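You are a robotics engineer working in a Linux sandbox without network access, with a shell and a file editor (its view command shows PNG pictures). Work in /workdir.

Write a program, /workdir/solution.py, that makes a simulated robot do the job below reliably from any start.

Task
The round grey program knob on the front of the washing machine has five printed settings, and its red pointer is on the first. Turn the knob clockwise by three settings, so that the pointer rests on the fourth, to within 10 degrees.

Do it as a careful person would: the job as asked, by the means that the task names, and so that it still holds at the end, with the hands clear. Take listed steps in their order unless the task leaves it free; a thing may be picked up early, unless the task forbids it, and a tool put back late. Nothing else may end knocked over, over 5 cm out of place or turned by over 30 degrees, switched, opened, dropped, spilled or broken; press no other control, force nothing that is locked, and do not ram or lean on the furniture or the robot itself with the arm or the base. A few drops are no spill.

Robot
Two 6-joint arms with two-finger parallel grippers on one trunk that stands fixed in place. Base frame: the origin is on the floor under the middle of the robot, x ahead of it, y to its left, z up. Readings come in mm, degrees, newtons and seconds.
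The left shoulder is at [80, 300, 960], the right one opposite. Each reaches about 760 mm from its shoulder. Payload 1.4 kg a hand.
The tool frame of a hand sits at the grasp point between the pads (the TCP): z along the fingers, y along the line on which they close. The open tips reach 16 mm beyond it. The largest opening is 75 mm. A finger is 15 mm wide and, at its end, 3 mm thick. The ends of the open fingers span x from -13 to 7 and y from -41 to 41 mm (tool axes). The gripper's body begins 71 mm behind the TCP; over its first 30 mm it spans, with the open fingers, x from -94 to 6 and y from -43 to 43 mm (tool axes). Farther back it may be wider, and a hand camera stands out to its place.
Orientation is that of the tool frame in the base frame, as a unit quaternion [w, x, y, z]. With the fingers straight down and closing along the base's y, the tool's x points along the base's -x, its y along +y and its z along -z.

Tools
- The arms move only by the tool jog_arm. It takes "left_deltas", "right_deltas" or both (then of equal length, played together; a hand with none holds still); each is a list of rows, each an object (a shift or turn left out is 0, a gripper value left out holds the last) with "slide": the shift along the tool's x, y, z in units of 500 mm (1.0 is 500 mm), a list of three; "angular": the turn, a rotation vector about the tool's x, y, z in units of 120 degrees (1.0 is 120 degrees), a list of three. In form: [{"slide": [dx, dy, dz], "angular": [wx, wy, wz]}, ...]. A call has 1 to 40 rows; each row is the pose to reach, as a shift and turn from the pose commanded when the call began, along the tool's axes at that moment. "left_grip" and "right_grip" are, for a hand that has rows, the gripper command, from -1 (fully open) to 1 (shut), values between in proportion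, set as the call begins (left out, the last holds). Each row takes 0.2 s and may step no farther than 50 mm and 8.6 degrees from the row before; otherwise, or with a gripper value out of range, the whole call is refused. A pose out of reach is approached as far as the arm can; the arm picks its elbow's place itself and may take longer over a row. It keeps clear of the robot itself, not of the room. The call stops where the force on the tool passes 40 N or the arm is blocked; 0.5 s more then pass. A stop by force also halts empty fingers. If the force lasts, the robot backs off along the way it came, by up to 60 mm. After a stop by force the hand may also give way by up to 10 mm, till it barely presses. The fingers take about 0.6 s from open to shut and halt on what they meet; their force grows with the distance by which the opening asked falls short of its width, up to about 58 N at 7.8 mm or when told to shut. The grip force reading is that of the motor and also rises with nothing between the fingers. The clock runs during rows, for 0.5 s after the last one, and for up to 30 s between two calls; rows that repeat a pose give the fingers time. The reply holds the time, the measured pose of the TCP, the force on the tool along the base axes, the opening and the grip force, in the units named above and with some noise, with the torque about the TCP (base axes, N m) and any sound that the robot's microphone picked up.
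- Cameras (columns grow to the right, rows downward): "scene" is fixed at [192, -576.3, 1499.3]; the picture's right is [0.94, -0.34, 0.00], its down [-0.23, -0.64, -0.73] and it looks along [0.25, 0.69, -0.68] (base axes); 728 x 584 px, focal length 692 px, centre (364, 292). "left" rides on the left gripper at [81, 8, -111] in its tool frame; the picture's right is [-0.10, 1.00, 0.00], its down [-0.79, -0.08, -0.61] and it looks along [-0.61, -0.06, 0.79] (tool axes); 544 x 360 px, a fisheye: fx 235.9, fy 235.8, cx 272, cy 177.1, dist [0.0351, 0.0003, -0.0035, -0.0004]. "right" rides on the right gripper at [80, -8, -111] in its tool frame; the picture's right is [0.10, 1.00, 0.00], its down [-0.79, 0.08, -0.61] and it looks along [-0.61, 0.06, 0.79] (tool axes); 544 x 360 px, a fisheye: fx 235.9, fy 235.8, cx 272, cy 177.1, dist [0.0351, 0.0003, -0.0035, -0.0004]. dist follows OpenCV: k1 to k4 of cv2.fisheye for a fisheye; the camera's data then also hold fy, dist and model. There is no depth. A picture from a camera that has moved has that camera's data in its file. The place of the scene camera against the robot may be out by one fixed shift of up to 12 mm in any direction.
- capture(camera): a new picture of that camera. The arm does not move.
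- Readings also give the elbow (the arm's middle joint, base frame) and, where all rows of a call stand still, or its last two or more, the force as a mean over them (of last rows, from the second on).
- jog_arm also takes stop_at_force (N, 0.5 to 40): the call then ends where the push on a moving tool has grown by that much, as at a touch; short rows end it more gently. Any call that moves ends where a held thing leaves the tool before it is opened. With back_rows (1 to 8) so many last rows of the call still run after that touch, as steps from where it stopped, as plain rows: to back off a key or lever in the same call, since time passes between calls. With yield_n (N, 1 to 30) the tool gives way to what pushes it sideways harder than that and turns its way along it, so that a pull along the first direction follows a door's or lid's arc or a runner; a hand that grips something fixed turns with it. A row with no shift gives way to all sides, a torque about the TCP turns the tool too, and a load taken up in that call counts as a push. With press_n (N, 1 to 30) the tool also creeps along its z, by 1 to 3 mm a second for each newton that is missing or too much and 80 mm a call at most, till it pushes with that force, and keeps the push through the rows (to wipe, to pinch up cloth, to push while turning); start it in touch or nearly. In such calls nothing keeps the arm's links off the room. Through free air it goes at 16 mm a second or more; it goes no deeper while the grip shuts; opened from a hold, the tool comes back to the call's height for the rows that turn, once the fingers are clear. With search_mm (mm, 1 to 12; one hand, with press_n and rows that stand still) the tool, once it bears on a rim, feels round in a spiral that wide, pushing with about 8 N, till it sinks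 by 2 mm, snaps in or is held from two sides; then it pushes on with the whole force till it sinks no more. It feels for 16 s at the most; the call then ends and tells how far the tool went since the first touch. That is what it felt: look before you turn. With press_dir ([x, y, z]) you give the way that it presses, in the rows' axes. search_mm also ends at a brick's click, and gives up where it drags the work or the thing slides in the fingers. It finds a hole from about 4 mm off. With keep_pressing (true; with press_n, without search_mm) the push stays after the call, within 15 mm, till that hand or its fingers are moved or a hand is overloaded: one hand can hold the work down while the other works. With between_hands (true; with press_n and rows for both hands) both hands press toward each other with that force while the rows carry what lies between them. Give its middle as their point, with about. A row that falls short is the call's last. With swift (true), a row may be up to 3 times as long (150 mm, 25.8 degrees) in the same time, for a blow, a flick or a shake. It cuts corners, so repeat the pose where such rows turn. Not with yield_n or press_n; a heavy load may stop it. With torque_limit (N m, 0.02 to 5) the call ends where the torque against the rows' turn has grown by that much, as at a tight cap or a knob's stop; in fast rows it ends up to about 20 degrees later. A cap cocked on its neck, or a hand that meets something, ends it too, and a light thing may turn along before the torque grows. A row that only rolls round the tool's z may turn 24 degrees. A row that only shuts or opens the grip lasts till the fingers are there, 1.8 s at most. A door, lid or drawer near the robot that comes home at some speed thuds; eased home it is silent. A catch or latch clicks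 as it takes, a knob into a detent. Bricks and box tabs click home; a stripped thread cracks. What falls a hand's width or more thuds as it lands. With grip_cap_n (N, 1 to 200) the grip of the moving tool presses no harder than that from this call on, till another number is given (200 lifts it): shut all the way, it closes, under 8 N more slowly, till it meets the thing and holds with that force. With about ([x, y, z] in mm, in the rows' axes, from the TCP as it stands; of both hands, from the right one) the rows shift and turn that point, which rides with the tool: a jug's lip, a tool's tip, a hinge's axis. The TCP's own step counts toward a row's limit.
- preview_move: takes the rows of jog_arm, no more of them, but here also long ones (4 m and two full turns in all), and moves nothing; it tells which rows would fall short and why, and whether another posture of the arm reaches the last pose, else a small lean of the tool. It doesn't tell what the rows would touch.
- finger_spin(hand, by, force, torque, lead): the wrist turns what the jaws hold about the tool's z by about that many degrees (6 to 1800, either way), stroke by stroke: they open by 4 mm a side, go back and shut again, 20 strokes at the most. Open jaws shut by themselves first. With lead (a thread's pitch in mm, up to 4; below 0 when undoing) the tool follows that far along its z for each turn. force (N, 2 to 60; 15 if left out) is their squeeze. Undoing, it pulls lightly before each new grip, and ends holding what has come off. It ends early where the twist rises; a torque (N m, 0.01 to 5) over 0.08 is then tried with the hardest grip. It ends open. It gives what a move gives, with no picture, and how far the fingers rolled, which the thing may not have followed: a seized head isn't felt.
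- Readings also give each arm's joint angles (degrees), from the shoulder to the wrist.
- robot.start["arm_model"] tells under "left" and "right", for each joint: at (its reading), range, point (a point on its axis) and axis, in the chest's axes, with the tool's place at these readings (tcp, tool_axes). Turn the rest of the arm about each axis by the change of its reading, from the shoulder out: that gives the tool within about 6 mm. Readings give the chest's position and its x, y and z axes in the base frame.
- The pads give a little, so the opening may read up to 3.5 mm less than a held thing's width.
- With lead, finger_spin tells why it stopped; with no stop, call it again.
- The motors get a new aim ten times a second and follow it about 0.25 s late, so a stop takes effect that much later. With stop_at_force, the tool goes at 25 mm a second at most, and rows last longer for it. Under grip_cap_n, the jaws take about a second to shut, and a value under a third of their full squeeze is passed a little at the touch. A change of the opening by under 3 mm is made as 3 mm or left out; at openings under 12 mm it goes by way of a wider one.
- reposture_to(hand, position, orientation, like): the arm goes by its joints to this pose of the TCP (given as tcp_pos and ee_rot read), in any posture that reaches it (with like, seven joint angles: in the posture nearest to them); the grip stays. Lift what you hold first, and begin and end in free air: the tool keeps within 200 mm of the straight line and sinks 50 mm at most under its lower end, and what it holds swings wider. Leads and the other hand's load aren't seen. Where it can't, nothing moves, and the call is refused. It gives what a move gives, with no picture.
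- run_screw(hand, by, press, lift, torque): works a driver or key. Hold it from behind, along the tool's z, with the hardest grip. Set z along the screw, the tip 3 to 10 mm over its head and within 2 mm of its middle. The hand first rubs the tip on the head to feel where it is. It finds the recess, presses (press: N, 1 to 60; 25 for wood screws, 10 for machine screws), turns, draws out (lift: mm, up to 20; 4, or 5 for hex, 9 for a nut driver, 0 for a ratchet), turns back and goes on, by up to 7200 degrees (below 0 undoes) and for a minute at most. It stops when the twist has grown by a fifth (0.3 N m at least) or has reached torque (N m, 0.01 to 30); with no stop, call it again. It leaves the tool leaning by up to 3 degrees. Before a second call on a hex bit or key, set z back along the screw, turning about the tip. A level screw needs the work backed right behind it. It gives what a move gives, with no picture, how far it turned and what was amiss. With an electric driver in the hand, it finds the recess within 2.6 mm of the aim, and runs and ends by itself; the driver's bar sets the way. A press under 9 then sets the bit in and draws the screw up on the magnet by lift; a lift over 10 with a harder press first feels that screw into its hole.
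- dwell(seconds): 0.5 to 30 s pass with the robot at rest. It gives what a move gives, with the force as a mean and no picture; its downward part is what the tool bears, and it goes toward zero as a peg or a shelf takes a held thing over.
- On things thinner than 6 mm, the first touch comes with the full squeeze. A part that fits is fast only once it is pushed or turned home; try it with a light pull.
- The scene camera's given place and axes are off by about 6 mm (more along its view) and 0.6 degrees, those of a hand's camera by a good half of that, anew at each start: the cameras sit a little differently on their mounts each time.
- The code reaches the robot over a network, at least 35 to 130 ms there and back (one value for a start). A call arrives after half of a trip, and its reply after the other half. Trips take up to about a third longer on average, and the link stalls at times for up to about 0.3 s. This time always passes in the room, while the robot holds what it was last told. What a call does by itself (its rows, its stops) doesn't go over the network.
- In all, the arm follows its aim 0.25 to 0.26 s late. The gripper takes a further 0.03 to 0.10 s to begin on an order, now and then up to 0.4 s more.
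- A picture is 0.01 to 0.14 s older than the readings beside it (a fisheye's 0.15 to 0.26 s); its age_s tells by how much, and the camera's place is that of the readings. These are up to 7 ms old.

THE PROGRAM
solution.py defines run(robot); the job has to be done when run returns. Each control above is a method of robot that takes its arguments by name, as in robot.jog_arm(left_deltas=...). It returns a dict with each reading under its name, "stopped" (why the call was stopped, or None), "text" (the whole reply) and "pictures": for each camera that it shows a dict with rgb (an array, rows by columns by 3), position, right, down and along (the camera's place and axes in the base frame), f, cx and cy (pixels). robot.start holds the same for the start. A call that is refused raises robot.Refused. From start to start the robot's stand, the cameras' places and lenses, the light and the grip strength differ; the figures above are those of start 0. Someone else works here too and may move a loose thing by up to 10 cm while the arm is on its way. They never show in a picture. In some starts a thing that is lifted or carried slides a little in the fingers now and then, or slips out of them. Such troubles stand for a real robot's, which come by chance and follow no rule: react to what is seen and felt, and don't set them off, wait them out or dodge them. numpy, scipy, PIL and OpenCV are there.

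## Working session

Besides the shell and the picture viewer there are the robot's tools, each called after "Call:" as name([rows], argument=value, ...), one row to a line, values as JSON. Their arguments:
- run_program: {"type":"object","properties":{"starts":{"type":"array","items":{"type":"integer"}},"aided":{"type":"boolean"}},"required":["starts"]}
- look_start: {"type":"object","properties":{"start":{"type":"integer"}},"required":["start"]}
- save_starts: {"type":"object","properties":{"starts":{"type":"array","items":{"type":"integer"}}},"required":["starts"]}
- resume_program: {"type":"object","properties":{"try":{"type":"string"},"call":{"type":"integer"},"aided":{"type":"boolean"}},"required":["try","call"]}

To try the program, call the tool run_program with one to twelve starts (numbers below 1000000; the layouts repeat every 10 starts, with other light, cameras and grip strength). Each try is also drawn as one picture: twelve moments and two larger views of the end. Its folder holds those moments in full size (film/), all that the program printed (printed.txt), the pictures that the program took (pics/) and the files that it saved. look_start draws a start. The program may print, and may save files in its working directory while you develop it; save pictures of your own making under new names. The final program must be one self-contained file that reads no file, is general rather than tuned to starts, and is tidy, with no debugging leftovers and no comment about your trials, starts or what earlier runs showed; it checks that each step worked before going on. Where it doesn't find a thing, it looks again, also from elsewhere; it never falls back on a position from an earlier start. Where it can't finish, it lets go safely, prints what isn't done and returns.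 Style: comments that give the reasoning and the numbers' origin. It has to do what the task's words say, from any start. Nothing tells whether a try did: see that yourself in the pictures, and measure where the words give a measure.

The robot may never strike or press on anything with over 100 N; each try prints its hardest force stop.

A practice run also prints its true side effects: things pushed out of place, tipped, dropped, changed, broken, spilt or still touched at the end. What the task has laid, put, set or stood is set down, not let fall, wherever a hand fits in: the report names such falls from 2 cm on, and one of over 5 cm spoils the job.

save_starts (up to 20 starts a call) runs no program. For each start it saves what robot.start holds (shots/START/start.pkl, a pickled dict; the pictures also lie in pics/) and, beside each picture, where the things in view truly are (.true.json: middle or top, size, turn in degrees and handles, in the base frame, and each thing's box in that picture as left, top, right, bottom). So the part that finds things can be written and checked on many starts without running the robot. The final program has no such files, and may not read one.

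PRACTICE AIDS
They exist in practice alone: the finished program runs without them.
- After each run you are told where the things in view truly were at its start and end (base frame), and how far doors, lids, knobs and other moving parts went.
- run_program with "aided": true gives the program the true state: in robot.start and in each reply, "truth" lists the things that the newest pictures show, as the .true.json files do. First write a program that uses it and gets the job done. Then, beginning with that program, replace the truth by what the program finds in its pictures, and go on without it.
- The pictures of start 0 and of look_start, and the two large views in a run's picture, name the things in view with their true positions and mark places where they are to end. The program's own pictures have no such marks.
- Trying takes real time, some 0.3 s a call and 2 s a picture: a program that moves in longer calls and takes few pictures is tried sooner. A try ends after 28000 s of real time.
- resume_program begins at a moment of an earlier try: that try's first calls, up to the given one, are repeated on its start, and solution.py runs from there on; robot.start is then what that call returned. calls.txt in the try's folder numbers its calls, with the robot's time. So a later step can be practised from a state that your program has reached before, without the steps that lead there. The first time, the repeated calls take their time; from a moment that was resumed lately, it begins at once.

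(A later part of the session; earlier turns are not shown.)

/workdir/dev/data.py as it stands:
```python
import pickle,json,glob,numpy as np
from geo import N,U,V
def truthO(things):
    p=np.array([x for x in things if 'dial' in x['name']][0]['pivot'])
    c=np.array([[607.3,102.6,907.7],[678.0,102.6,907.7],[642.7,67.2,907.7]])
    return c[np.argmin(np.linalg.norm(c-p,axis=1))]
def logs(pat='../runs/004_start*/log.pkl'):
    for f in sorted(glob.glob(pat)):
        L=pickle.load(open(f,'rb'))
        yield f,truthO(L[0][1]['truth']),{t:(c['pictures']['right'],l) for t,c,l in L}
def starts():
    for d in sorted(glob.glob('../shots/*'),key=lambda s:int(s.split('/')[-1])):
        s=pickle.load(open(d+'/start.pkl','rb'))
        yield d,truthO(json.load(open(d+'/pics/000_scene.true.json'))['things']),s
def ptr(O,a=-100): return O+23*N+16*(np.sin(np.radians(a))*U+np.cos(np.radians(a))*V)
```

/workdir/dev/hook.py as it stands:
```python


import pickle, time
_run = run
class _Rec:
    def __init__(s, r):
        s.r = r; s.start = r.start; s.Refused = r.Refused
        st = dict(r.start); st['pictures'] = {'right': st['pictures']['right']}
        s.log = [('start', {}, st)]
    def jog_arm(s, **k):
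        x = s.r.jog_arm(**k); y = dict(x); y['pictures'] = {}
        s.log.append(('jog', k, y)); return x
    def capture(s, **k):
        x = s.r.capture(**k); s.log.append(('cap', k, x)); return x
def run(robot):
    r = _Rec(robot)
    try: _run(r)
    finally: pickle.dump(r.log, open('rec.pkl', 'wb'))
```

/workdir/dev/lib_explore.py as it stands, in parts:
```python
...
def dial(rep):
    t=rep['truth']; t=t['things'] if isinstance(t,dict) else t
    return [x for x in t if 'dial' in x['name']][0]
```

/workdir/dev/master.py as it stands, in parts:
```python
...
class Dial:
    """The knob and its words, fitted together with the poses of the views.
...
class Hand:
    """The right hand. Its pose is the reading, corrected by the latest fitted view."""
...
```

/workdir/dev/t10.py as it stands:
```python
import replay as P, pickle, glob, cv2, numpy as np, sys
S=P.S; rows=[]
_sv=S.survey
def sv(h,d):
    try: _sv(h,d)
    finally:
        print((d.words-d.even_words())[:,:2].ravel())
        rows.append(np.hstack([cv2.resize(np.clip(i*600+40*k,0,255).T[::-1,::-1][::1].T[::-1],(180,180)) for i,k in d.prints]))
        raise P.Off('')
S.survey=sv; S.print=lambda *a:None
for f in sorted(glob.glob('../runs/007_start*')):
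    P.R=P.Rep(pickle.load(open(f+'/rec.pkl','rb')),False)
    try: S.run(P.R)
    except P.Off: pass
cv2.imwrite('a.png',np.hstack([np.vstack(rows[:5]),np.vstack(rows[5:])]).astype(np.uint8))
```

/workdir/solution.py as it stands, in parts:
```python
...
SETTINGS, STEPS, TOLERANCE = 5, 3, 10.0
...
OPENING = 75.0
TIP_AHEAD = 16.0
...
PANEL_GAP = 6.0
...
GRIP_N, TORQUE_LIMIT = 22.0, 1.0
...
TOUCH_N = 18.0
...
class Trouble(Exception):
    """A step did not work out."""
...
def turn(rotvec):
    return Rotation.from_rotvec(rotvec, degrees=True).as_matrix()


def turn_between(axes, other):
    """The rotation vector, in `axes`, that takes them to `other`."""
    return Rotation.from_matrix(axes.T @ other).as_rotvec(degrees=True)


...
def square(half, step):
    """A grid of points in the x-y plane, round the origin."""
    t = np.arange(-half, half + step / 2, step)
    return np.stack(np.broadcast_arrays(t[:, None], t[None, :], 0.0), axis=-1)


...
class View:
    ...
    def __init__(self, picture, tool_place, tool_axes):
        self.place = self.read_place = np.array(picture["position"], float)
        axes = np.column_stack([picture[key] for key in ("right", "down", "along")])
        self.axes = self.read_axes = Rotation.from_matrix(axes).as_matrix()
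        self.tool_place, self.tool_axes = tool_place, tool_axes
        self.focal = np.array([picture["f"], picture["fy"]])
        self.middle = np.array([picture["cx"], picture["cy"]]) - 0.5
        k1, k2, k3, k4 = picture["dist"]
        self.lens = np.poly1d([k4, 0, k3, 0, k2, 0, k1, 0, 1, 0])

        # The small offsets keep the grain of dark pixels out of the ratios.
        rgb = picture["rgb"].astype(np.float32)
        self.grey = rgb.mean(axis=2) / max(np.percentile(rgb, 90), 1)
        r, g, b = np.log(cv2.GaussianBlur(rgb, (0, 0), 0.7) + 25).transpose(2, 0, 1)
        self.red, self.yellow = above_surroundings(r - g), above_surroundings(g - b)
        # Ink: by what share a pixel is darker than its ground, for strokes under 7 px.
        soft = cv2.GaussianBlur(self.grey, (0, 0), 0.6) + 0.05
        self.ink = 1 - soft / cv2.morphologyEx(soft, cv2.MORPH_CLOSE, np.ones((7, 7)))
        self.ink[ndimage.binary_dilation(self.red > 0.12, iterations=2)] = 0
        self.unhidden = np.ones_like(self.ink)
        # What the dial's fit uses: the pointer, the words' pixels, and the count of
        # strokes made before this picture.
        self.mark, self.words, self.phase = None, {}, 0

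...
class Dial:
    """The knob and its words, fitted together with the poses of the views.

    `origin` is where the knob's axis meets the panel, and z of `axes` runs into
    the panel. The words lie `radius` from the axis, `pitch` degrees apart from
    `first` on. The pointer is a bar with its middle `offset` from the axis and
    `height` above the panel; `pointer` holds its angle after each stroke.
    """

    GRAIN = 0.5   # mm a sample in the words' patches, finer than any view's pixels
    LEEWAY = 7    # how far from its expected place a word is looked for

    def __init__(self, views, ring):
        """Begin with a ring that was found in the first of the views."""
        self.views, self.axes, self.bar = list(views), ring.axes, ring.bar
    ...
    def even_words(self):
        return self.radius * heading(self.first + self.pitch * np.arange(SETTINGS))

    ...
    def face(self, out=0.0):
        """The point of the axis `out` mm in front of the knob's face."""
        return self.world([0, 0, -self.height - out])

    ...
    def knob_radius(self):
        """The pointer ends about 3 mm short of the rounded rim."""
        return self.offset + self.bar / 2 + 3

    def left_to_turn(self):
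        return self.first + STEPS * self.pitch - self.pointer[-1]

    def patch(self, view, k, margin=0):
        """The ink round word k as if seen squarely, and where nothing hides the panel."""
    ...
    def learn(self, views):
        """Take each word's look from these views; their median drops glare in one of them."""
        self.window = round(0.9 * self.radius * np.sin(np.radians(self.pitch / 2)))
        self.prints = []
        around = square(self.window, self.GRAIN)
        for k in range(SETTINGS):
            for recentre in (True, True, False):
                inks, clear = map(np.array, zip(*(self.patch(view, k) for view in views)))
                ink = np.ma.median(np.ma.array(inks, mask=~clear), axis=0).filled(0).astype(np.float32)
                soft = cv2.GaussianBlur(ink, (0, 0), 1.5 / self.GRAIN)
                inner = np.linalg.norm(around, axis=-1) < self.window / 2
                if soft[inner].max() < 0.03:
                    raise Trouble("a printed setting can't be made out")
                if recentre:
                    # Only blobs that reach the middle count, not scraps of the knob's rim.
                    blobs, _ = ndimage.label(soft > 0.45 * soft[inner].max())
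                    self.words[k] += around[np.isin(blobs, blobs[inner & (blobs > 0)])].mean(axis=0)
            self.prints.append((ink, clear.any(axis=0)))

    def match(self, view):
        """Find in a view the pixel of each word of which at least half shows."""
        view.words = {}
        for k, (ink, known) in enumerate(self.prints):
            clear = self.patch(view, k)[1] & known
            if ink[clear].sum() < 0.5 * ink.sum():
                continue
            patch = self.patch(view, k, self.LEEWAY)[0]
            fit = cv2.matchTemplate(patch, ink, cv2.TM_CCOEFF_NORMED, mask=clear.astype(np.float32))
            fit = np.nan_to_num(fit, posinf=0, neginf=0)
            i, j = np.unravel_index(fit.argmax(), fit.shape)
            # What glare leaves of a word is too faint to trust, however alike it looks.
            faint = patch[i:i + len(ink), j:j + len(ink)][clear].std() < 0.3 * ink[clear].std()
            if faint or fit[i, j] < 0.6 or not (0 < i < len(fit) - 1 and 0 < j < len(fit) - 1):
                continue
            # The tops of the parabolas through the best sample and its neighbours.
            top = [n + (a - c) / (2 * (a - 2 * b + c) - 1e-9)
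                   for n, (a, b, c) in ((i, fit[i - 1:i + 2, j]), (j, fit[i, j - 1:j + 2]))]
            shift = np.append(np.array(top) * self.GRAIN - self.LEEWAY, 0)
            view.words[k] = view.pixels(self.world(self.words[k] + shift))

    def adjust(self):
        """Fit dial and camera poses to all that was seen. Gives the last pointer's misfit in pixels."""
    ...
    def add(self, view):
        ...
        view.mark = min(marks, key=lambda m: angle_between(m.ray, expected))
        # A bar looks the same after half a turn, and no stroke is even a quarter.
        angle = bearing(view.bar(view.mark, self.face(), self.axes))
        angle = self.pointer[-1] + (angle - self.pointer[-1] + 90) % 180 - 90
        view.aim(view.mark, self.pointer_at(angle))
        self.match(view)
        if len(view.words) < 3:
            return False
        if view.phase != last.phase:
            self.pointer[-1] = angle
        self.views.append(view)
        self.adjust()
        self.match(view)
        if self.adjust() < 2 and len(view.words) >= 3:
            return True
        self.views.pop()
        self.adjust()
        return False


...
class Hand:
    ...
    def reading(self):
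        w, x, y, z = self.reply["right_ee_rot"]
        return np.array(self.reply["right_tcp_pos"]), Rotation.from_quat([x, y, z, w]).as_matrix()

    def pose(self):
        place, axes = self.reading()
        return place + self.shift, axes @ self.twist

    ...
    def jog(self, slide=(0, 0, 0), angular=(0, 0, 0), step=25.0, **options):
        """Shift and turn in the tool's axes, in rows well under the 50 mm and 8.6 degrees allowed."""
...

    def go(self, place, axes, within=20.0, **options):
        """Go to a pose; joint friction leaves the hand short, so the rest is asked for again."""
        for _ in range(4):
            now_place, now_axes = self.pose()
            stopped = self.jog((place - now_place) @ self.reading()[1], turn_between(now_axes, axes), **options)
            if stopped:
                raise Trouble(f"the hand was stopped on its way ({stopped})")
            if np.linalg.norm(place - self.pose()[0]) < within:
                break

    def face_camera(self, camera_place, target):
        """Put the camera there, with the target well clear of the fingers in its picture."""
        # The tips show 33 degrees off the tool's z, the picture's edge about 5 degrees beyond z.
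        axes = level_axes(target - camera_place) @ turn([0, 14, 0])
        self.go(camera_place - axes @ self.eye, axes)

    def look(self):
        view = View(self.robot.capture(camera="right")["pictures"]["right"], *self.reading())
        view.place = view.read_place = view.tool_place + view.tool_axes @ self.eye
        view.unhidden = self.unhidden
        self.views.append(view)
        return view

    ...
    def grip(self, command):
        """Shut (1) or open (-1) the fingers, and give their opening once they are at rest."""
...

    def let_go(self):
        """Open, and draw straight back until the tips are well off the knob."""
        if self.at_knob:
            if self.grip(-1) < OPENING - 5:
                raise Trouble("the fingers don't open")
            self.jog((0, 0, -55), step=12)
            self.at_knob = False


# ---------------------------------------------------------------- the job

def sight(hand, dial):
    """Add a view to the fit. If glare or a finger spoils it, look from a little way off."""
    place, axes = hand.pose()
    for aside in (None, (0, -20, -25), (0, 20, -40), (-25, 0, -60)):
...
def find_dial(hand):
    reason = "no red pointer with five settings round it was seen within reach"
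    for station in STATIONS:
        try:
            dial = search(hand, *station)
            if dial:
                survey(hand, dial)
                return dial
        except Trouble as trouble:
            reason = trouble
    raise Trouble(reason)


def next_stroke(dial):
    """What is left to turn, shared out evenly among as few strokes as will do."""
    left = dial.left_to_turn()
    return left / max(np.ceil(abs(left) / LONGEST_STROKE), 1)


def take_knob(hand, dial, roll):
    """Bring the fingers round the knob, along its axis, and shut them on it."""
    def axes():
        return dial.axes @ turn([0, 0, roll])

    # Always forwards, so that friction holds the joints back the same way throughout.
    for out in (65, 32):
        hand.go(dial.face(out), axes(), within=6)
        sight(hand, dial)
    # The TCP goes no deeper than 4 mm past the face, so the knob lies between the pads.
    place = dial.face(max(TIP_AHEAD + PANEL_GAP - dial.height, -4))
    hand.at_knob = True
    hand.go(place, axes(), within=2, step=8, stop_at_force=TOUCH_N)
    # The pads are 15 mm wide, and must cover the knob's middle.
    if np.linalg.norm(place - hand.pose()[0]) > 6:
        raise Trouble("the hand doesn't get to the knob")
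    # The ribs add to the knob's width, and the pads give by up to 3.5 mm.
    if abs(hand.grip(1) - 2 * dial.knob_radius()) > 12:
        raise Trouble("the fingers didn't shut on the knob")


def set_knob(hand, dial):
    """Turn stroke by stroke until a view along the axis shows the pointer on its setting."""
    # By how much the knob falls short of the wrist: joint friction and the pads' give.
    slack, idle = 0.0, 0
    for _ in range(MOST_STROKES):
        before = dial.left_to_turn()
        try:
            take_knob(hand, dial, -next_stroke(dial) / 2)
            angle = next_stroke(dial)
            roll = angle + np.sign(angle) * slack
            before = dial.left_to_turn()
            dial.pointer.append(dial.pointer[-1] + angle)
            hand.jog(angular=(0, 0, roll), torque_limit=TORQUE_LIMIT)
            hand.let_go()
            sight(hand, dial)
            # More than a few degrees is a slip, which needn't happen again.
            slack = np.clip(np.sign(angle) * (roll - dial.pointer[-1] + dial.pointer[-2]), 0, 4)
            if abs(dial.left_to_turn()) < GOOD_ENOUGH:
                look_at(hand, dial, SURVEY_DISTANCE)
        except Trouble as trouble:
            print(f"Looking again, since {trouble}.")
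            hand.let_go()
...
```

View /workdir/dev/a.png

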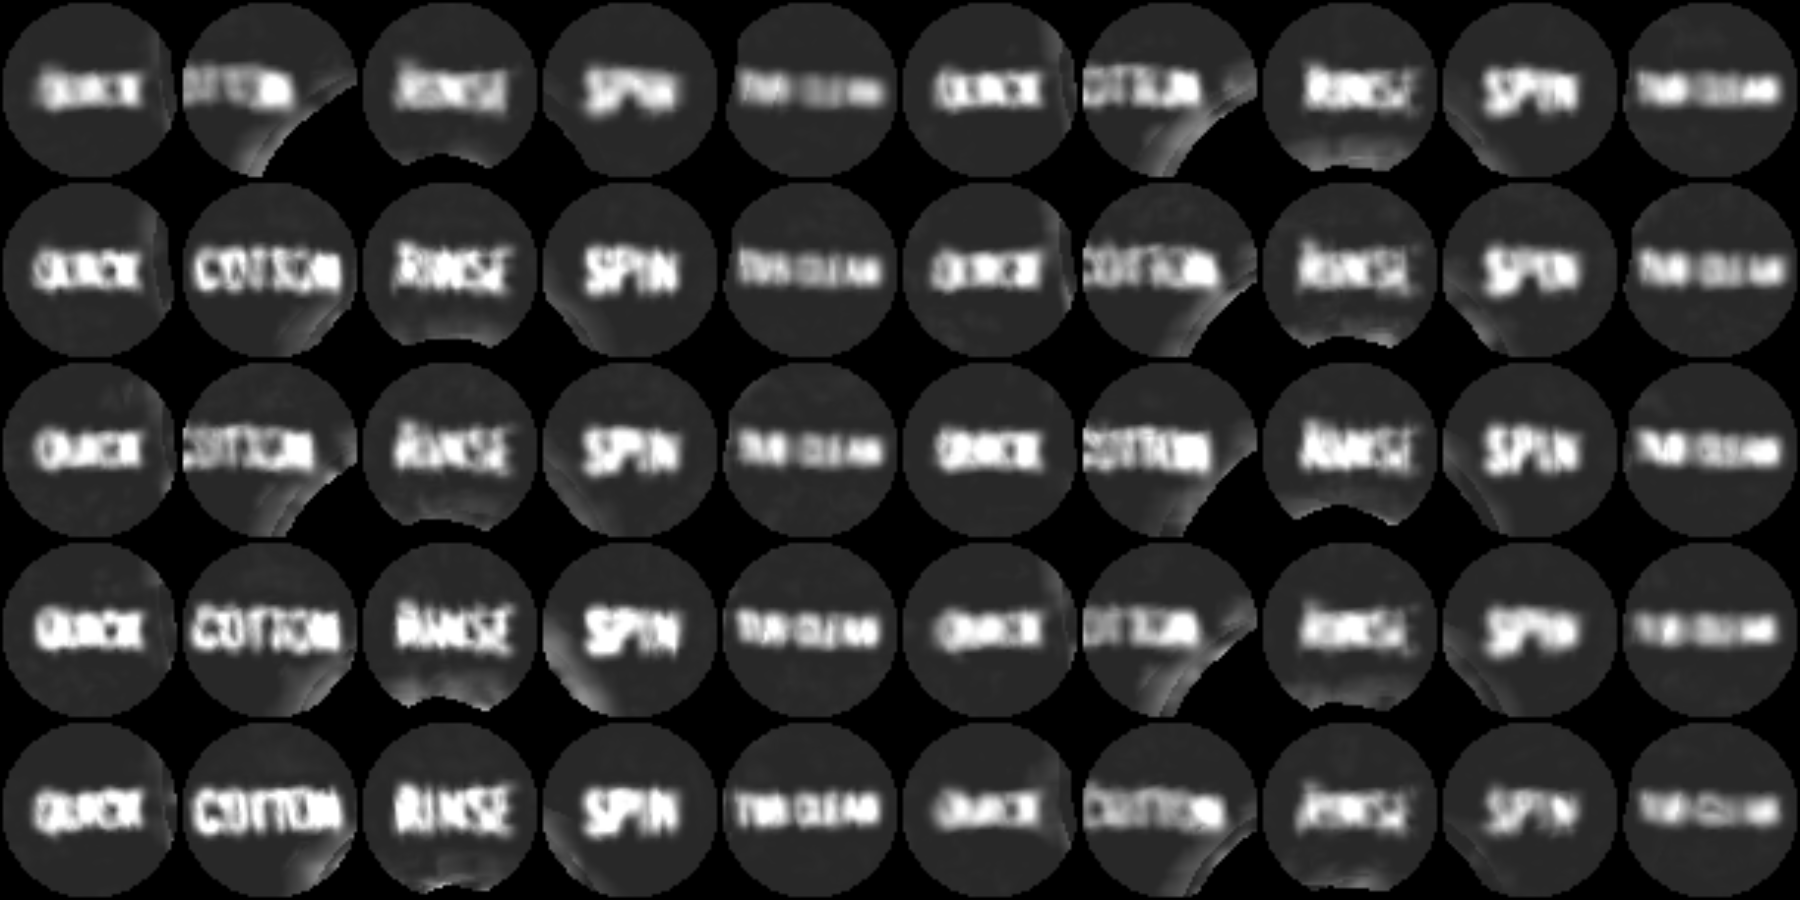

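```bash
cd /workdir; python3 - <<'E'
s=open('solution.py').read()
old=s[s.index("        self.prints = []\n        around"):s.index("    def match(")]
new='''        self.words, self.prints = self.even_words(), []
        around = square(self.window, self.GRAIN)
        inner = np.linalg.norm(around, axis=-1) < self.window / 2
        for k in range(SETTINGS):
            for recentre in (True, True, False):
                inks, clear = map(np.array, zip(*(self.patch(view, k) for view in views)))
                ink = np.ma.median(np.ma.array(inks, mask=~clear), axis=0).filled(0).astype(np.float32)
                if recentre:
                    # The knob's shadow looks like ink, and reaches some 7 mm past its rim.
                    past_rim = np.linalg.norm(self.words[k] + around, axis=-1) - self.knob_radius()
                    soft = cv2.GaussianBlur(ink * np.clip(past_rim / 7, 0, 1) ** 2, (0, 0), 1.5 / self.GRAIN)
                    # A word fills over a third of the inner disc; its edge is at half of that level.
                    level = np.percentile(soft[inner], 80)
                    if level < 0.02:
                        raise Trouble("a printed setting can't be made out")
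                    blobs, _ = ndimage.label(soft > level / 2)
                    self.words[k] += around[np.isin(blobs, blobs[inner & (blobs > 0)])].mean(axis=0)
            self.prints.append((ink, clear.any(axis=0)))

'''
s=s.replace(old,new)
open('solution.py','w').write(s)
E
cd dev; python3 t10.py; python3 t8.py
```

```text
   R 40.3 pitch 49.2 ptr -1.7 off 13.6 h 21.7 kr 23.5 uneven 0.8 5555555 eye [  77.1   -5.9 -110.8]
[-0.5  0.1  0.5  0.2  0.5  0.5  0.4 -0.6 -0.  -0.5]
   R 40.3 pitch 49.1 ptr -0.9 off 13.9 h 20.5 kr 23.7 uneven 0.8 5555555 eye [  80.1   -7.6 -108.1]
[-0.7 -0.2  0.3  0.7  0.5  0.4  0.3 -0.5  0.  -0.4]
   R 40.6 pitch 49.2 ptr -1.0 off 13.7 h 21.1 kr 23.7 uneven 0.8 5555555 eye [  74.5   -8.1 -110.4]
[-0.6 -0.   0.5  0.4  0.6  0.5  0.3 -0.7 -0.  -0.4]
   R 40.3 pitch 49.1 ptr -1.4 off 13.3 h 21.4 kr 23.1 uneven 0.7 5555555 eye [  80.7   -8.2 -110. ]
[-0.5 -0.   0.4  0.6  0.7  0.2  0.4 -0.4 -0.  -0.5]
   R 40.8 pitch 49.2 ptr -1.2 off 13.4 h 21.4 kr 23.2 uneven 0.8 5555545 eye [  83.3   -6.8 -116.9]
[-0.6 -0.   0.4  0.6  0.8  0.4  0.5 -0.6 -0.1 -0.5]
   R 39.9 pitch 49.2 ptr -1.1 off 13.0 h 21.1 kr 22.6 uneven 1.2 5555555 eye [  72.8   -9.8 -102.1]
[-0.6  0.1  0.6  0.1  0.5  1.1  0.4 -0.8  0.  -0.5]
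   R 40.7 pitch 49.3 ptr -0.9 off 14.0 h 21.6 kr 23.9 uneven 1.0 5555555 eye [  73.9   -5.6 -104.9]
[-0.6  0.1  0.5  0.3  0.7  0.7  0.4 -0.7 -0.  -0.6]
   R 40.7 pitch 49.3 ptr -3.1 off 15.0 h 22.1 kr 25.1 uneven 0.9 5555 eye [  80.8   -7.6 -111.4]
[-0.5 -0.2  0.2  0.6  0.3  0.4  0.2 -0.9 -0.1 -0. ]
   R 40.5 pitch 49.2 ptr -1.9 off 13.3 h 20.9 kr 23.1 uneven 1.1 5555555 eye [  77.1  -10.8 -105.6]
[-0.5  0.2  0.7  0.1  0.7  0.8  0.5 -0.6 -0.  -0.9]
   R 39.6 pitch 49.3 ptr -1.2 off 13.4 h 21.0 kr 23.0 uneven 0.9 5555545 eye [  79.1   -5.  -108.9]
[-0.6 -0.   0.4  0.4  0.6  0.7  0.4 -0.6  0.  -0.6]
../runs/004_start1/log.pkl 0.8
   s R 39.2 pitch 48.8 first 82.0 ptr -4.0 off 14.3 h 18.3 kr 24.2 n [ 0.1 -5.8] o [-16.3  -9.4 -10.1] 55
   b R 40.0 pitch 49.2 first 82.2 ptr -1.4 off 12.9 h 21.1 kr 22.6 n [ 1.7 -1.1] o [ 5.3 -3.8 -1.4] 555545
   p R 39.9 pitch 49.5 first 81.2 ptr -1.1 off 13.2 h 21.5 kr 22.9 n [ 0.5 -0.6] o [ 5.  -2.2  0.5] 555545545
   eye [-1.2 -3.8  0.3] 0.07053147932691287
../runs/004_start2/log.pkl 0.8
   s R 42.8 pitch 49.0 first 84.0 ptr -2.1 off 14.0 h 23.7 kr 23.9 n [1.6 0.3] o [34.6 22.8 27.4] 55
   b R 40.3 pitch 49.4 first 81.2 ptr -1.1 off 13.4 h 20.8 kr 23.2 n [-0.4 -0.5] o [-8.3 11.1 10.3] 555555
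   p R 39.9 pitch 49.7 first 81.0 ptr -0.7 off 13.2 h 21.4 kr 23.0 n [-0.3  0.2] o [-9.6  8.2  9.9] 555555443
   eye [ 3.3 -1.2 -2.3] 0.04688248423236284
../runs/004_start3/log.pkl 0.8
   s R 39.7 pitch 48.7 first 84.8 ptr -2.9 off 16.3 h 15.9 kr 25.5 n [-7.8 -8.4] o [-26.6  -8.4   1.1] 55
   b R 40.1 pitch 49.3 first 82.0 ptr -1.2 off 13.2 h 21.0 kr 22.9 n [ 0.9 -0.8] o [ 6.1 -4.3  1.5] 555555
   p R 40.0 pitch 49.5 first 81.3 ptr -0.9 off 13.2 h 21.5 kr 22.8 n [ 0.4 -0.7] o [ 4.8 -3.5 -0.7] 555555545
   eye [ 0.5 -0.8  1.5] 0.09296503123415359
../runs/004_start4/log.pkl 0.8
   s R 45.1 pitch 48.4 first 84.2 ptr -2.6 off 18.8 h 22.4 kr 29.4 n [-5.1 -4.6] o [38.5 26.6 25. ] 55
   b R 40.7 pitch 49.4 first 80.6 ptr -1.2 off 13.3 h 21.9 kr 23.2 n [-0.2  0.4] o [ 0.6 10.3 11.5] 555555
   p R 40.1 pitch 49.6 first 80.5 ptr -0.8 off 13.3 h 21.7 kr 23.2 n [-0.2  0.5] o [-1.9  3.7  9.3] 555555444
   eye [ 4.8  0.6 -7. ] 0.0833324998350791
../runs/004_start5/log.pkl 0.8
   s R 39.9 pitch 48.9 first 82.9 ptr -1.6 off 12.4 h 26.5 kr 21.9 n [ 1.9 -1.8] o [ -5.2 -10.4 -11.9] 55
   b R 40.0 pitch 49.4 first 81.8 ptr -1.2 off 13.1 h 21.5 kr 22.9 n [ 0.5 -0.9] o [ 3.4 -3.   0.2] 555555
   p R 40.0 pitch 49.6 first 81.3 ptr -0.9 off 13.2 h 21.7 kr 22.9 n [ 0.  -0.7] o [ 3.1 -2.2 -1.1] 555555545
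   eye [-7.6 -2.5  9.1] 0.06455554850011466
../runs/004_start6/log.pkl 0.9
   s R 42.5 pitch 48.8 first 82.9 ptr -1.4 off 16.0 h 22.0 kr 25.9 n [-3.1 -1.7] o [12.3 16.7 16. ] 55
   b R 40.5 pitch 49.4 first 80.8 ptr -0.7 off 14.0 h 20.8 kr 23.8 n [-2.1 -0.9] o [-5.3 14.4  5.4] 555555
   p R 40.1 pitch 49.6 first 80.4 ptr -0.5 off 13.7 h 21.5 kr 23.5 n [-1.3  0.2] o [-4.9 11.7  8.9] 555555444
   eye [-6.   2.3  5.7] 0.09095973206463638
```

View /workdir/dev/a.png

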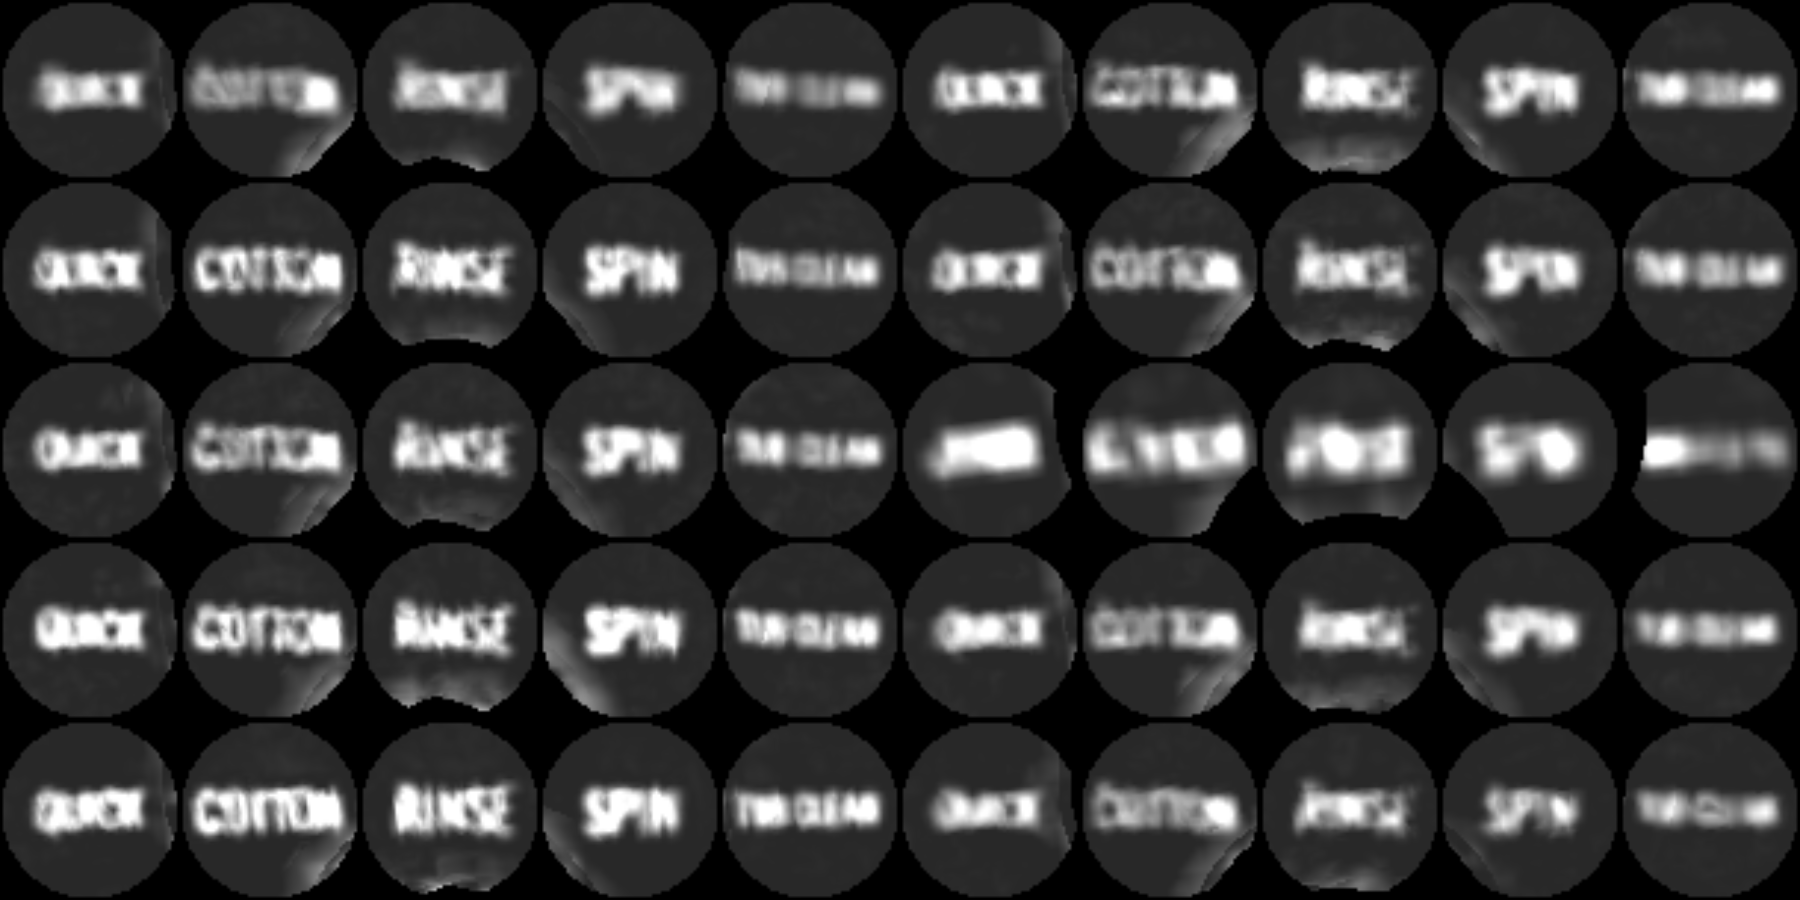

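```bash
cd /workdir; cat > dev/t11.py <<'E'
import pickle,glob,sys,numpy as np
from scipy.spatial.transform import Rotation as Ro
np.set_printoptions(precision=1,suppress=True,linewidth=200)
def R(r): w,x,y,z=r['right_ee_rot']; return Ro.from_quat([x,y,z,w])
for f in sorted(glob.glob(sys.argv[1])):
    L=[l for l in pickle.load(open(f+'/rec.pkl','rb')) if l[0]!='cap']
    out=[]
    for i,(k,a,r) in enumerate(L):
        if 'torque_limit' in a:
            p=L[i-1][2]
            out.append('%.1f/%.1f o%.1f f%.0f d%s%s'%(a['right_deltas'][-1]['angular'][2]*120,(R(p).inv()*R(r)).as_rotvec(degrees=True)[2],r['right_opening'],r['right_finger_force'],R(p).inv().apply(np.subtract(r['right_tcp_pos'],p['right_tcp_pos'])),r['stopped'] or ''))
    print(f[-8:],' | '.join(out),'maxF %.0f'%max(np.linalg.norm(l[2]['right_force']) for l in L))
E
python3 dev/t11.py 'runs/007_start*'
```

```text
_start10 49.8/48.2 o48.7 f17 d[ 0.3 -2.6 -0.6] | 53.9/52.3 o48.0 f18 d[-1.3 -0.  -0.3] | 52.5/50.9 o48.4 f17 d[ 0.2 -2.8 -0.7] maxF 10
_start11 49.6/48.5 o48.8 f22 d[ 0.7 -0.  -0.3] | 51.6/50.3 o48.2 f23 d[ 1.6 -1.3 -0.6] | 53.6/52.3 o48.5 f22 d[-0.1  0.8 -0.1] maxF 12
_start12 49.7/48.2 o49.0 f23 d[-1.2 -0.9 -0.3] | 52.2/50.5 o48.0 f22 d[-0.3 -1.8 -0.7] | 55.7/53.6 o48.3 f23 d[ 0.  -4.2 -0.8] maxF 10
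7_start3 49.8/47.8 o48.4 f22 d[ 0.2 -2.  -0.6] | 52.2/50.4 o48.2 f22 d[ 0.9 -1.9 -1.1] | 54.3/52.5 o48.4 f24 d[-0.7 -0.3 -1. ] maxF 11
7_start4 49.8/49.0 o48.6 f22 d[-0.2 -0.3 -0.6] | 50.1/49.2 o48.3 f23 d[ 1.  -0.9 -1.3] | 52.1/51.0 o48.6 f23 d[ 0.7 -0.9 -0.8] maxF 11
7_start5 49.8/47.9 o48.5 f20 d[ 0.4 -1.5 -1.2] | 53.4/51.7 o48.2 f21 d[-0.2  0.1 -1.5] | 53.5/51.6 o48.5 f20 d[-0.2 -0.2 -1.7] maxF 10
7_start6 49.8/47.7 o49.6 f20 d[ 1.7 -0.7  0.5] | 54.4/52.2 o48.6 f22 d[ 2.7 -3.8 -0.2] | 52.1/50.0 o48.6 f22 d[ 1.3 -1.2  0.3] maxF 11
7_start7 50.1/49.0 o48.9 f19 d[-4.1  1.1 -3.8] | 50.6/50.0 o48.9 f22 d[-2.6  0.8 -3.3] | 52.6/51.8 o49.2 f19 d[-4.3  0.5 -4.1] maxF 13
7_start8 49.8/48.0 o48.0 f18 d[ 1.5 -0.9 -0.7] | 57.2/55.5 o48.3 f18 d[ 2.7 -2.  -0.3] | 52.0/49.9 o48.6 f17 d[ 2.2 -1.2 -0.1] maxF 14
7_start9 49.9/48.4 o48.3 f21 d[-1.3 -2.  -1.7] | 51.9/50.6 o48.3 f21 d[-1.8 -0.1 -1.4] | 53.7/52.0 o48.3 f22 d[-1.8 -1.8 -1.7] maxF 11
```

```bash
cd /workdir; python3 - <<'E'
s=open('solution.py').read()
def rep(old,new):
    global s
    assert s.count(old)==1,(s.count(old),old)
    s=s.replace(old,new)

rep('''        if view.phase != last.phase:
            self.pointer[-1] = angle
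        self.views.append(view)
''','''        before = self.pointer[-1]
        if view.phase != last.phase:
            self.pointer[-1] = angle
        self.views.append(view)
''')
rep('''        self.views.pop()
        self.adjust()
''','''        self.views.pop()
        self.pointer[-1] = before
        self.adjust()
''')

rep(s[s.index("    def go(self"):s.index("    def face_camera(")],'''    def go(self, place, axes, within=20.0, **options):
        """Go to a pose; joint friction leaves the hand short, so the rest is asked for again."""
        for _ in range(4):
            now_place, now_axes = self.pose()
            slide, angular = (place - now_place) @ self.reading()[1], turn_between(now_axes, axes)
            # Friction also leaves the wrist a few degrees off, which does no harm on a round knob.
            if np.linalg.norm(slide) < within and np.linalg.norm(angular) < 5:
                break
            stopped = self.jog(slide, angular, **options)
            if stopped:
                raise Trouble(f"the hand was stopped on its way ({stopped})")

''')

rep(s[s.index("    def let_go(self"):s.index("# ---------------------------------------------------------------- the job")],'''    def let_go(self):
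        """Open, and draw straight back until the tips are well off the knob."""
        if self.at_knob:
            if self.grip(-1) < OPENING - 5:
                raise Trouble("the fingers don't open")
            place = self.reading()[0]
            self.jog((0, 0, -55), step=12)
            # The tips reach at most 20 mm past the knob's face.
            if np.linalg.norm(self.reading()[0] - place) < 30:
                raise Trouble("the hand doesn't come away from the knob")
            self.at_knob = False


''')

rep('''        except Trouble as trouble:
            reason = trouble
    raise Trouble(reason)
''','''        except Trouble as trouble:
            print(f"Looking from elsewhere, since {trouble}.")
    raise Trouble("no red pointer with five settings round it was found within reach")
''')
rep('''    reason = "no red pointer with five settings round it was seen within reach"
''','''    """Search from one station after the other, until a dial bears a close look."""
''')

rep(s[s.index("def take_knob("):s.index("def set_knob(")],'''def take_knob(hand, dial):
    """Bring the fingers round the knob, along its axis, and shut them on it."""
    roll = -next_stroke(dial) / 2

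    def move_in(out, within, **options):
        hand.go(dial.face(out), dial.axes @ turn([0, 0, roll]), within, **options)

    # Always forwards, so that friction holds the joints back the same way throughout.
    # At 32 mm the tips are still 16 mm off the knob, and the last look has lined them up.
    for out in (65, 32):
        move_in(out, 6)
        sight(hand, dial)
    move_in(32, 6)
    # From here on the knob may move, so later views get a pointer angle of their own.
    hand.at_knob = True
    dial.pointer.append(dial.pointer[-1])
    # The TCP goes no deeper than 4 mm past the face, so the knob lies between the pads.
    out = max(TIP_AHEAD + PANEL_GAP - dial.height, -4)
    move_in(out, 3, step=8, stop_at_force=TOUCH_N)
    # The pads are 15 mm wide, and must cover the knob's middle.
    if np.linalg.norm(dial.face(out) - hand.pose()[0]) > 6:
        raise Trouble("the hand doesn't get to the knob")
    # The ribs add to the knob's width, and the pads give by up to 3.5 mm.
    if abs(hand.grip(1) - 2 * dial.knob_radius()) > 12:
        raise Trouble("the fingers didn't shut on the knob")


''')

rep('''            take_knob(hand, dial, -next_stroke(dial) / 2)
            angle = next_stroke(dial)
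            roll = angle + np.sign(angle) * slack
            before = dial.left_to_turn()
            dial.pointer.append(dial.pointer[-1] + angle)
            hand.jog(angular=(0, 0, roll), torque_limit=TORQUE_LIMIT)
''','''            take_knob(hand, dial)
            angle = next_stroke(dial)
            roll = angle + np.sign(angle) * slack
            dial.pointer[-1] += angle
            # Whether this ran through or was stopped, the next view tells what came of it.
            hand.jog(angular=(0, 0, roll), torque_limit=TORQUE_LIMIT)
''')
rep("`pointer` holds its angle after each stroke.","`pointer` holds its angle at first and after\n    each time that the hand was at the knob.")
rep('''        # What the dial's fit uses: the pointer, the words' pixels, and the count of
        # strokes made before this picture.''','''        # What the dial's fit uses: the pointer, the words' pixels, and how often the
        # hand was at the knob before this picture.''')
open('solution.py','w').write(s)
E
sed -n '/^def sight/,$p' solution.py
```

```text
def sight(hand, dial):
    """Add a view to the fit. If glare or a finger spoils it, look from a little way off."""
    place, axes = hand.pose()
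    for aside in (None, (0, -20, -25), (0, 20, -40), (-25, 0, -60)):
        if aside:
            hand.go(place + axes @ aside, axes)
        if dial.add(hand.look()):
            hand.trust(dial.views[-1])
            return
    raise Trouble("the knob's pointer and settings can't be seen")


def look_at(hand, dial, distance, slant=(0, 0, 0)):
    """View the dial from `distance`, along its axis turned by `slant`."""
    hand.face_camera(dial.face() - distance * dial.axes @ turn(slant)[:, 2], dial.face())
    sight(hand, dial)


def search(hand, yaw, pitch, height):
    """Look one way from three places side by side, no farther out than the hand is at rest."""
    ahead, left, up = heading(yaw), heading(yaw + 90), np.array([0, 0, 1])
    views = []
    for aside, rise in ((-150, 0), (-90, 30), (-30, 0)):
        place = SHOULDER + 170 * ahead + aside * left + (height + rise) * up
        hand.face_camera(place, place + ahead + np.tan(np.radians(pitch)) * up)
        views.append(hand.look())
    return dial_in(views)


def survey(hand, dial):
    """Measure the dial from near by: in two steps, as its distance is only roughly known."""
    hand.trust(dial.views[-1])
    look_at(hand, dial, SURVEY_DISTANCE + 100)
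    dial.refit(dial.views[-1:])
    # 16 degrees to each side give the parallax, and the knob still hides little of the words.
    for slant in (-16, 16, 0):
        look_at(hand, dial, SURVEY_DISTANCE, (slant, 0, 0))
    hand.calibrate()
    for _ in range(2):
        dial.refit(dial.views[-3:])
    dial.check()
    hand.trust(dial.views[-1])


def find_dial(hand):
    """Search from one station after the other, until a dial bears a close look."""
    for station in STATIONS:
        try:
            dial = search(hand, *station)
            if dial:
                survey(hand, dial)
                return dial
        except Trouble as trouble:
            print(f"Looking from elsewhere, since {trouble}.")
    raise Trouble("no red pointer with five settings round it was found within reach")


def next_stroke(dial):
    """What is left to turn, shared out evenly among as few strokes as will do."""
    left = dial.left_to_turn()
    return left / max(np.ceil(abs(left) / LONGEST_STROKE), 1)


def take_knob(hand, dial):
    """Bring the fingers round the knob, along its axis, and shut them on it."""
    roll = -next_stroke(dial) / 2

    def move_in(out, within, **options):
        hand.go(dial.face(out), dial.axes @ turn([0, 0, roll]), within, **options)

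    # Always forwards, so that friction holds the joints back the same way throughout.
    # At 32 mm the tips are still 16 mm off the knob, and the last look has lined them up.
    for out in (65, 32):
        move_in(out, 6)
        sight(hand, dial)
    move_in(32, 6)
    # From here on the knob may move, so later views get a pointer angle of their own.
    hand.at_knob = True
    dial.pointer.append(dial.pointer[-1])
    # The TCP goes no deeper than 4 mm past the face, so the knob lies between the pads.
    out = max(TIP_AHEAD + PANEL_GAP - dial.height, -4)
    move_in(out, 3, step=8, stop_at_force=TOUCH_N)
    # The pads are 15 mm wide, and must cover the knob's middle.
    if np.linalg.norm(dial.face(out) - hand.pose()[0]) > 6:
        raise Trouble("the hand doesn't get to the knob")
    # The ribs add to the knob's width, and the pads give by up to 3.5 mm.
    if abs(hand.grip(1) - 2 * dial.knob_radius()) > 12:
        raise Trouble("the fingers didn't shut on the knob")


def set_knob(hand, dial):
    """Turn stroke by stroke until a view along the axis shows the pointer on its setting."""
    # By how much the knob falls short of the wrist: joint friction and the pads' give.
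    slack, idle = 0.0, 0
    for _ in range(MOST_STROKES):
        before = dial.left_to_turn()
        try:
            take_knob(hand, dial)
            angle = next_stroke(dial)
            roll = angle + np.sign(angle) * slack
            dial.pointer[-1] += angle
            # Whether this ran through or was stopped, the next view tells what came of it.
            hand.jog(angular=(0, 0, roll), torque_limit=TORQUE_LIMIT)
            hand.let_go()
            sight(hand, dial)
            # More than a few degrees is a slip, which needn't happen again.
            slack = np.clip(np.sign(angle) * (roll - dial.pointer[-1] + dial.pointer[-2]), 0, 4)
            if abs(dial.left_to_turn()) < GOOD_ENOUGH:
                look_at(hand, dial, SURVEY_DISTANCE)
        except Trouble as trouble:
            print(f"Looking again, since {trouble}.")
            hand.let_go()
            look_at(hand, dial, SURVEY_DISTANCE)
        print(f"The pointer has {dial.left_to_turn():.1f} degrees to go.")
        idle = idle + 1 if abs(dial.left_to_turn()) > abs(before) - 1 else 0
        if abs(dial.left_to_turn()) < GOOD_ENOUGH or idle == 3:
            break
    if abs(dial.left_to_turn()) > TOLERANCE:
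        raise Trouble(f"the pointer stays {dial.left_to_turn():.0f} degrees short of the fourth setting")


def run(robot):
    hand = Hand(robot)
    try:
        dial = find_dial(hand)
        print(f"Found the knob at {np.round(dial.face())}, its settings {dial.pitch:.1f} degrees apart.")
        set_knob(hand, dial)
        hand.jog((0, 0, -70))
        print("Done: the pointer rests on the fourth setting, and the hand is clear.")
    except (Trouble, robot.Refused) as trouble:
        print(f"Not done: the knob isn't confirmed on its fourth setting, since {trouble}.")
        try:
            hand.let_go()
        except (Trouble, robot.Refused) as further:
            print(f"The hand is still at the knob, since {further}.")
```

```bash
cd /workdir/dev; cat > t12.py <<'E'
import pickle,glob,numpy as np,cv2
rows=[]
for d in sorted(glob.glob('../shots/*'),key=lambda s:int(s.split('/')[-1])):
    p=pickle.load(open(d+'/start.pkl','rb'))['pictures']['right']; im=p['rgb'].astype(np.float32)
    c=im[40:200,120:420]; g=c.mean(2)
    noise=np.median(np.abs(g-cv2.medianBlur(g,3)))*1.48; sharp=np.percentile(np.abs(cv2.Laplacian(cv2.GaussianBlur(g,(0,0),.7),-1)),99)/g.mean()
    w=im.reshape(-1,3); w=w[w.mean(1)>np.percentile(w.mean(1),85)].mean(0)
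    rows.append((int(d.split('/')[-1]),np.percentile(im,90),np.std(g-cv2.medianBlur(g,3)),sharp*100,w[0]/w[1]*100,w[2]/w[1]*100,p['f']))
a=np.array(rows); np.set_printoptions(precision=1,suppress=True)
for j,n in enumerate('bright noise sharp r/g b/g f'.split(),1):
    o=a[np.argsort(a[:,j])]; print(n,[(int(r[0]),round(float(r[j]),1)) for r in o[[0,1,2,len(o)//2,-3,-2,-1]]])
E
python3 t12.py
```

```text
bright [(33, 143.0), (17, 150.0), (8, 153.0), (28, 183.0), (37, 215.0), (18, 216.0), (26, 222.0)]
noise [(32, 2.2), (23, 2.2), (17, 2.3), (0, 4.2), (37, 6.8), (11, 7.3), (20, 7.6)]
sharp [(32, 25.0), (23, 26.1), (21, 26.1), (18, 39.5), (11, 52.2), (20, 56.1), (4, 56.4)]
r/g [(6, 95.1), (19, 96.5), (26, 97.8), (4, 102.5), (33, 106.9), (23, 107.8), (35, 109.7)]
b/g [(23, 89.2), (35, 90.0), (2, 90.4), (24, 96.4), (18, 101.1), (19, 102.8), (6, 108.1)]
f [(0, 235.9), (1, 235.9), (2, 235.9), (20, 235.9), (37, 235.9), (38, 235.9), (39, 235.9)]
```

```bash
cd /workdir; grep -n "err" runs/004_start1/printed.txt; cp solution.py dev/master.py; cat > dev/faults.py <<'E'


# temporary fault injection
_di = dial_in; _n = {'di': 0, 'add': 0, 'roll': 0, 'take': 0}
def dial_in(views):
    d = _di(views); _n['di'] += 1
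    print('station', _n['di'], d is not None)
    return d if _n['di'] >= 5 else None
STATIONS = STATIONS[::-1]
_add = Dial.add
def add(self, view):
    _n['add'] += 1
    if _n['add'] in (3, 7, 8, 10, 11, 12, 13): return False
    return _add(self, view)
Dial.add = add
_jog = Hand.jog
def jog(self, slide=(0, 0, 0), angular=(0, 0, 0), step=25.0, **o):
    if 'torque_limit' in o:
        _n['roll'] += 1
        if _n['roll'] == 3: angular = np.add(angular, [0, 0, 12])
    if 'stop_at_force' in o and _n['roll'] == 1 and not _n['take']:
        _n['take'] = 1; _jog(self, (0, 22, 0)); slide = np.multiply(slide, [1, 0, 1])
    r = _jog(self, slide, angular, step, **o)
    if r: print('stopped:', r)
    return r
Hand.jog = jog
E
cat dev/master.py dev/faults.py dev/hook.py > solution.py
```

```text
2:   err [-0.1  0.6 -1.2] [0.  0.5 0.2]
4:   err [-0.2 -1.9 -5.1] [-0.2  0.  -0.2]
6:   err [-0.5 -1.6  9.2] [ 0.4 -0.7 -0.1]
8:   err [ 0.9 -0.   1. ] [-0.1  0.1 -0.4]
10:   err [-1.7  2.5 -0.2] [ 0.  -0.6  0.5]
12:   err [ 2.4 -0.1 -7.7] [0.  1.6 0.7]
14:   err [-0.2 -3.2  8.3] [ 0.5 -0.6  0.1]
16:   err [ -4.1 -39.9  -8.2] [-12.7 -20.7 -12.5]
18:   err [ -0.9  -0.1 -14.5] [ 0.2  2.  -0. ]
20:   err [-1.7  2.8  2.3] [ 0.4 -0.4  0.1]
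22:   err [ 2.4 -3.3 12.5] [ 0.2 -0.4  0.3]
24:   err [-4.4  3.4 -5.1] [-0.5 -0.  -0.9]
26:   err [1.5 0.2 2.4] [ 0.  -0.3 -0.2]
28:   err [  1.9   0.5 -11.2] [0.  1.3 0.9]
```

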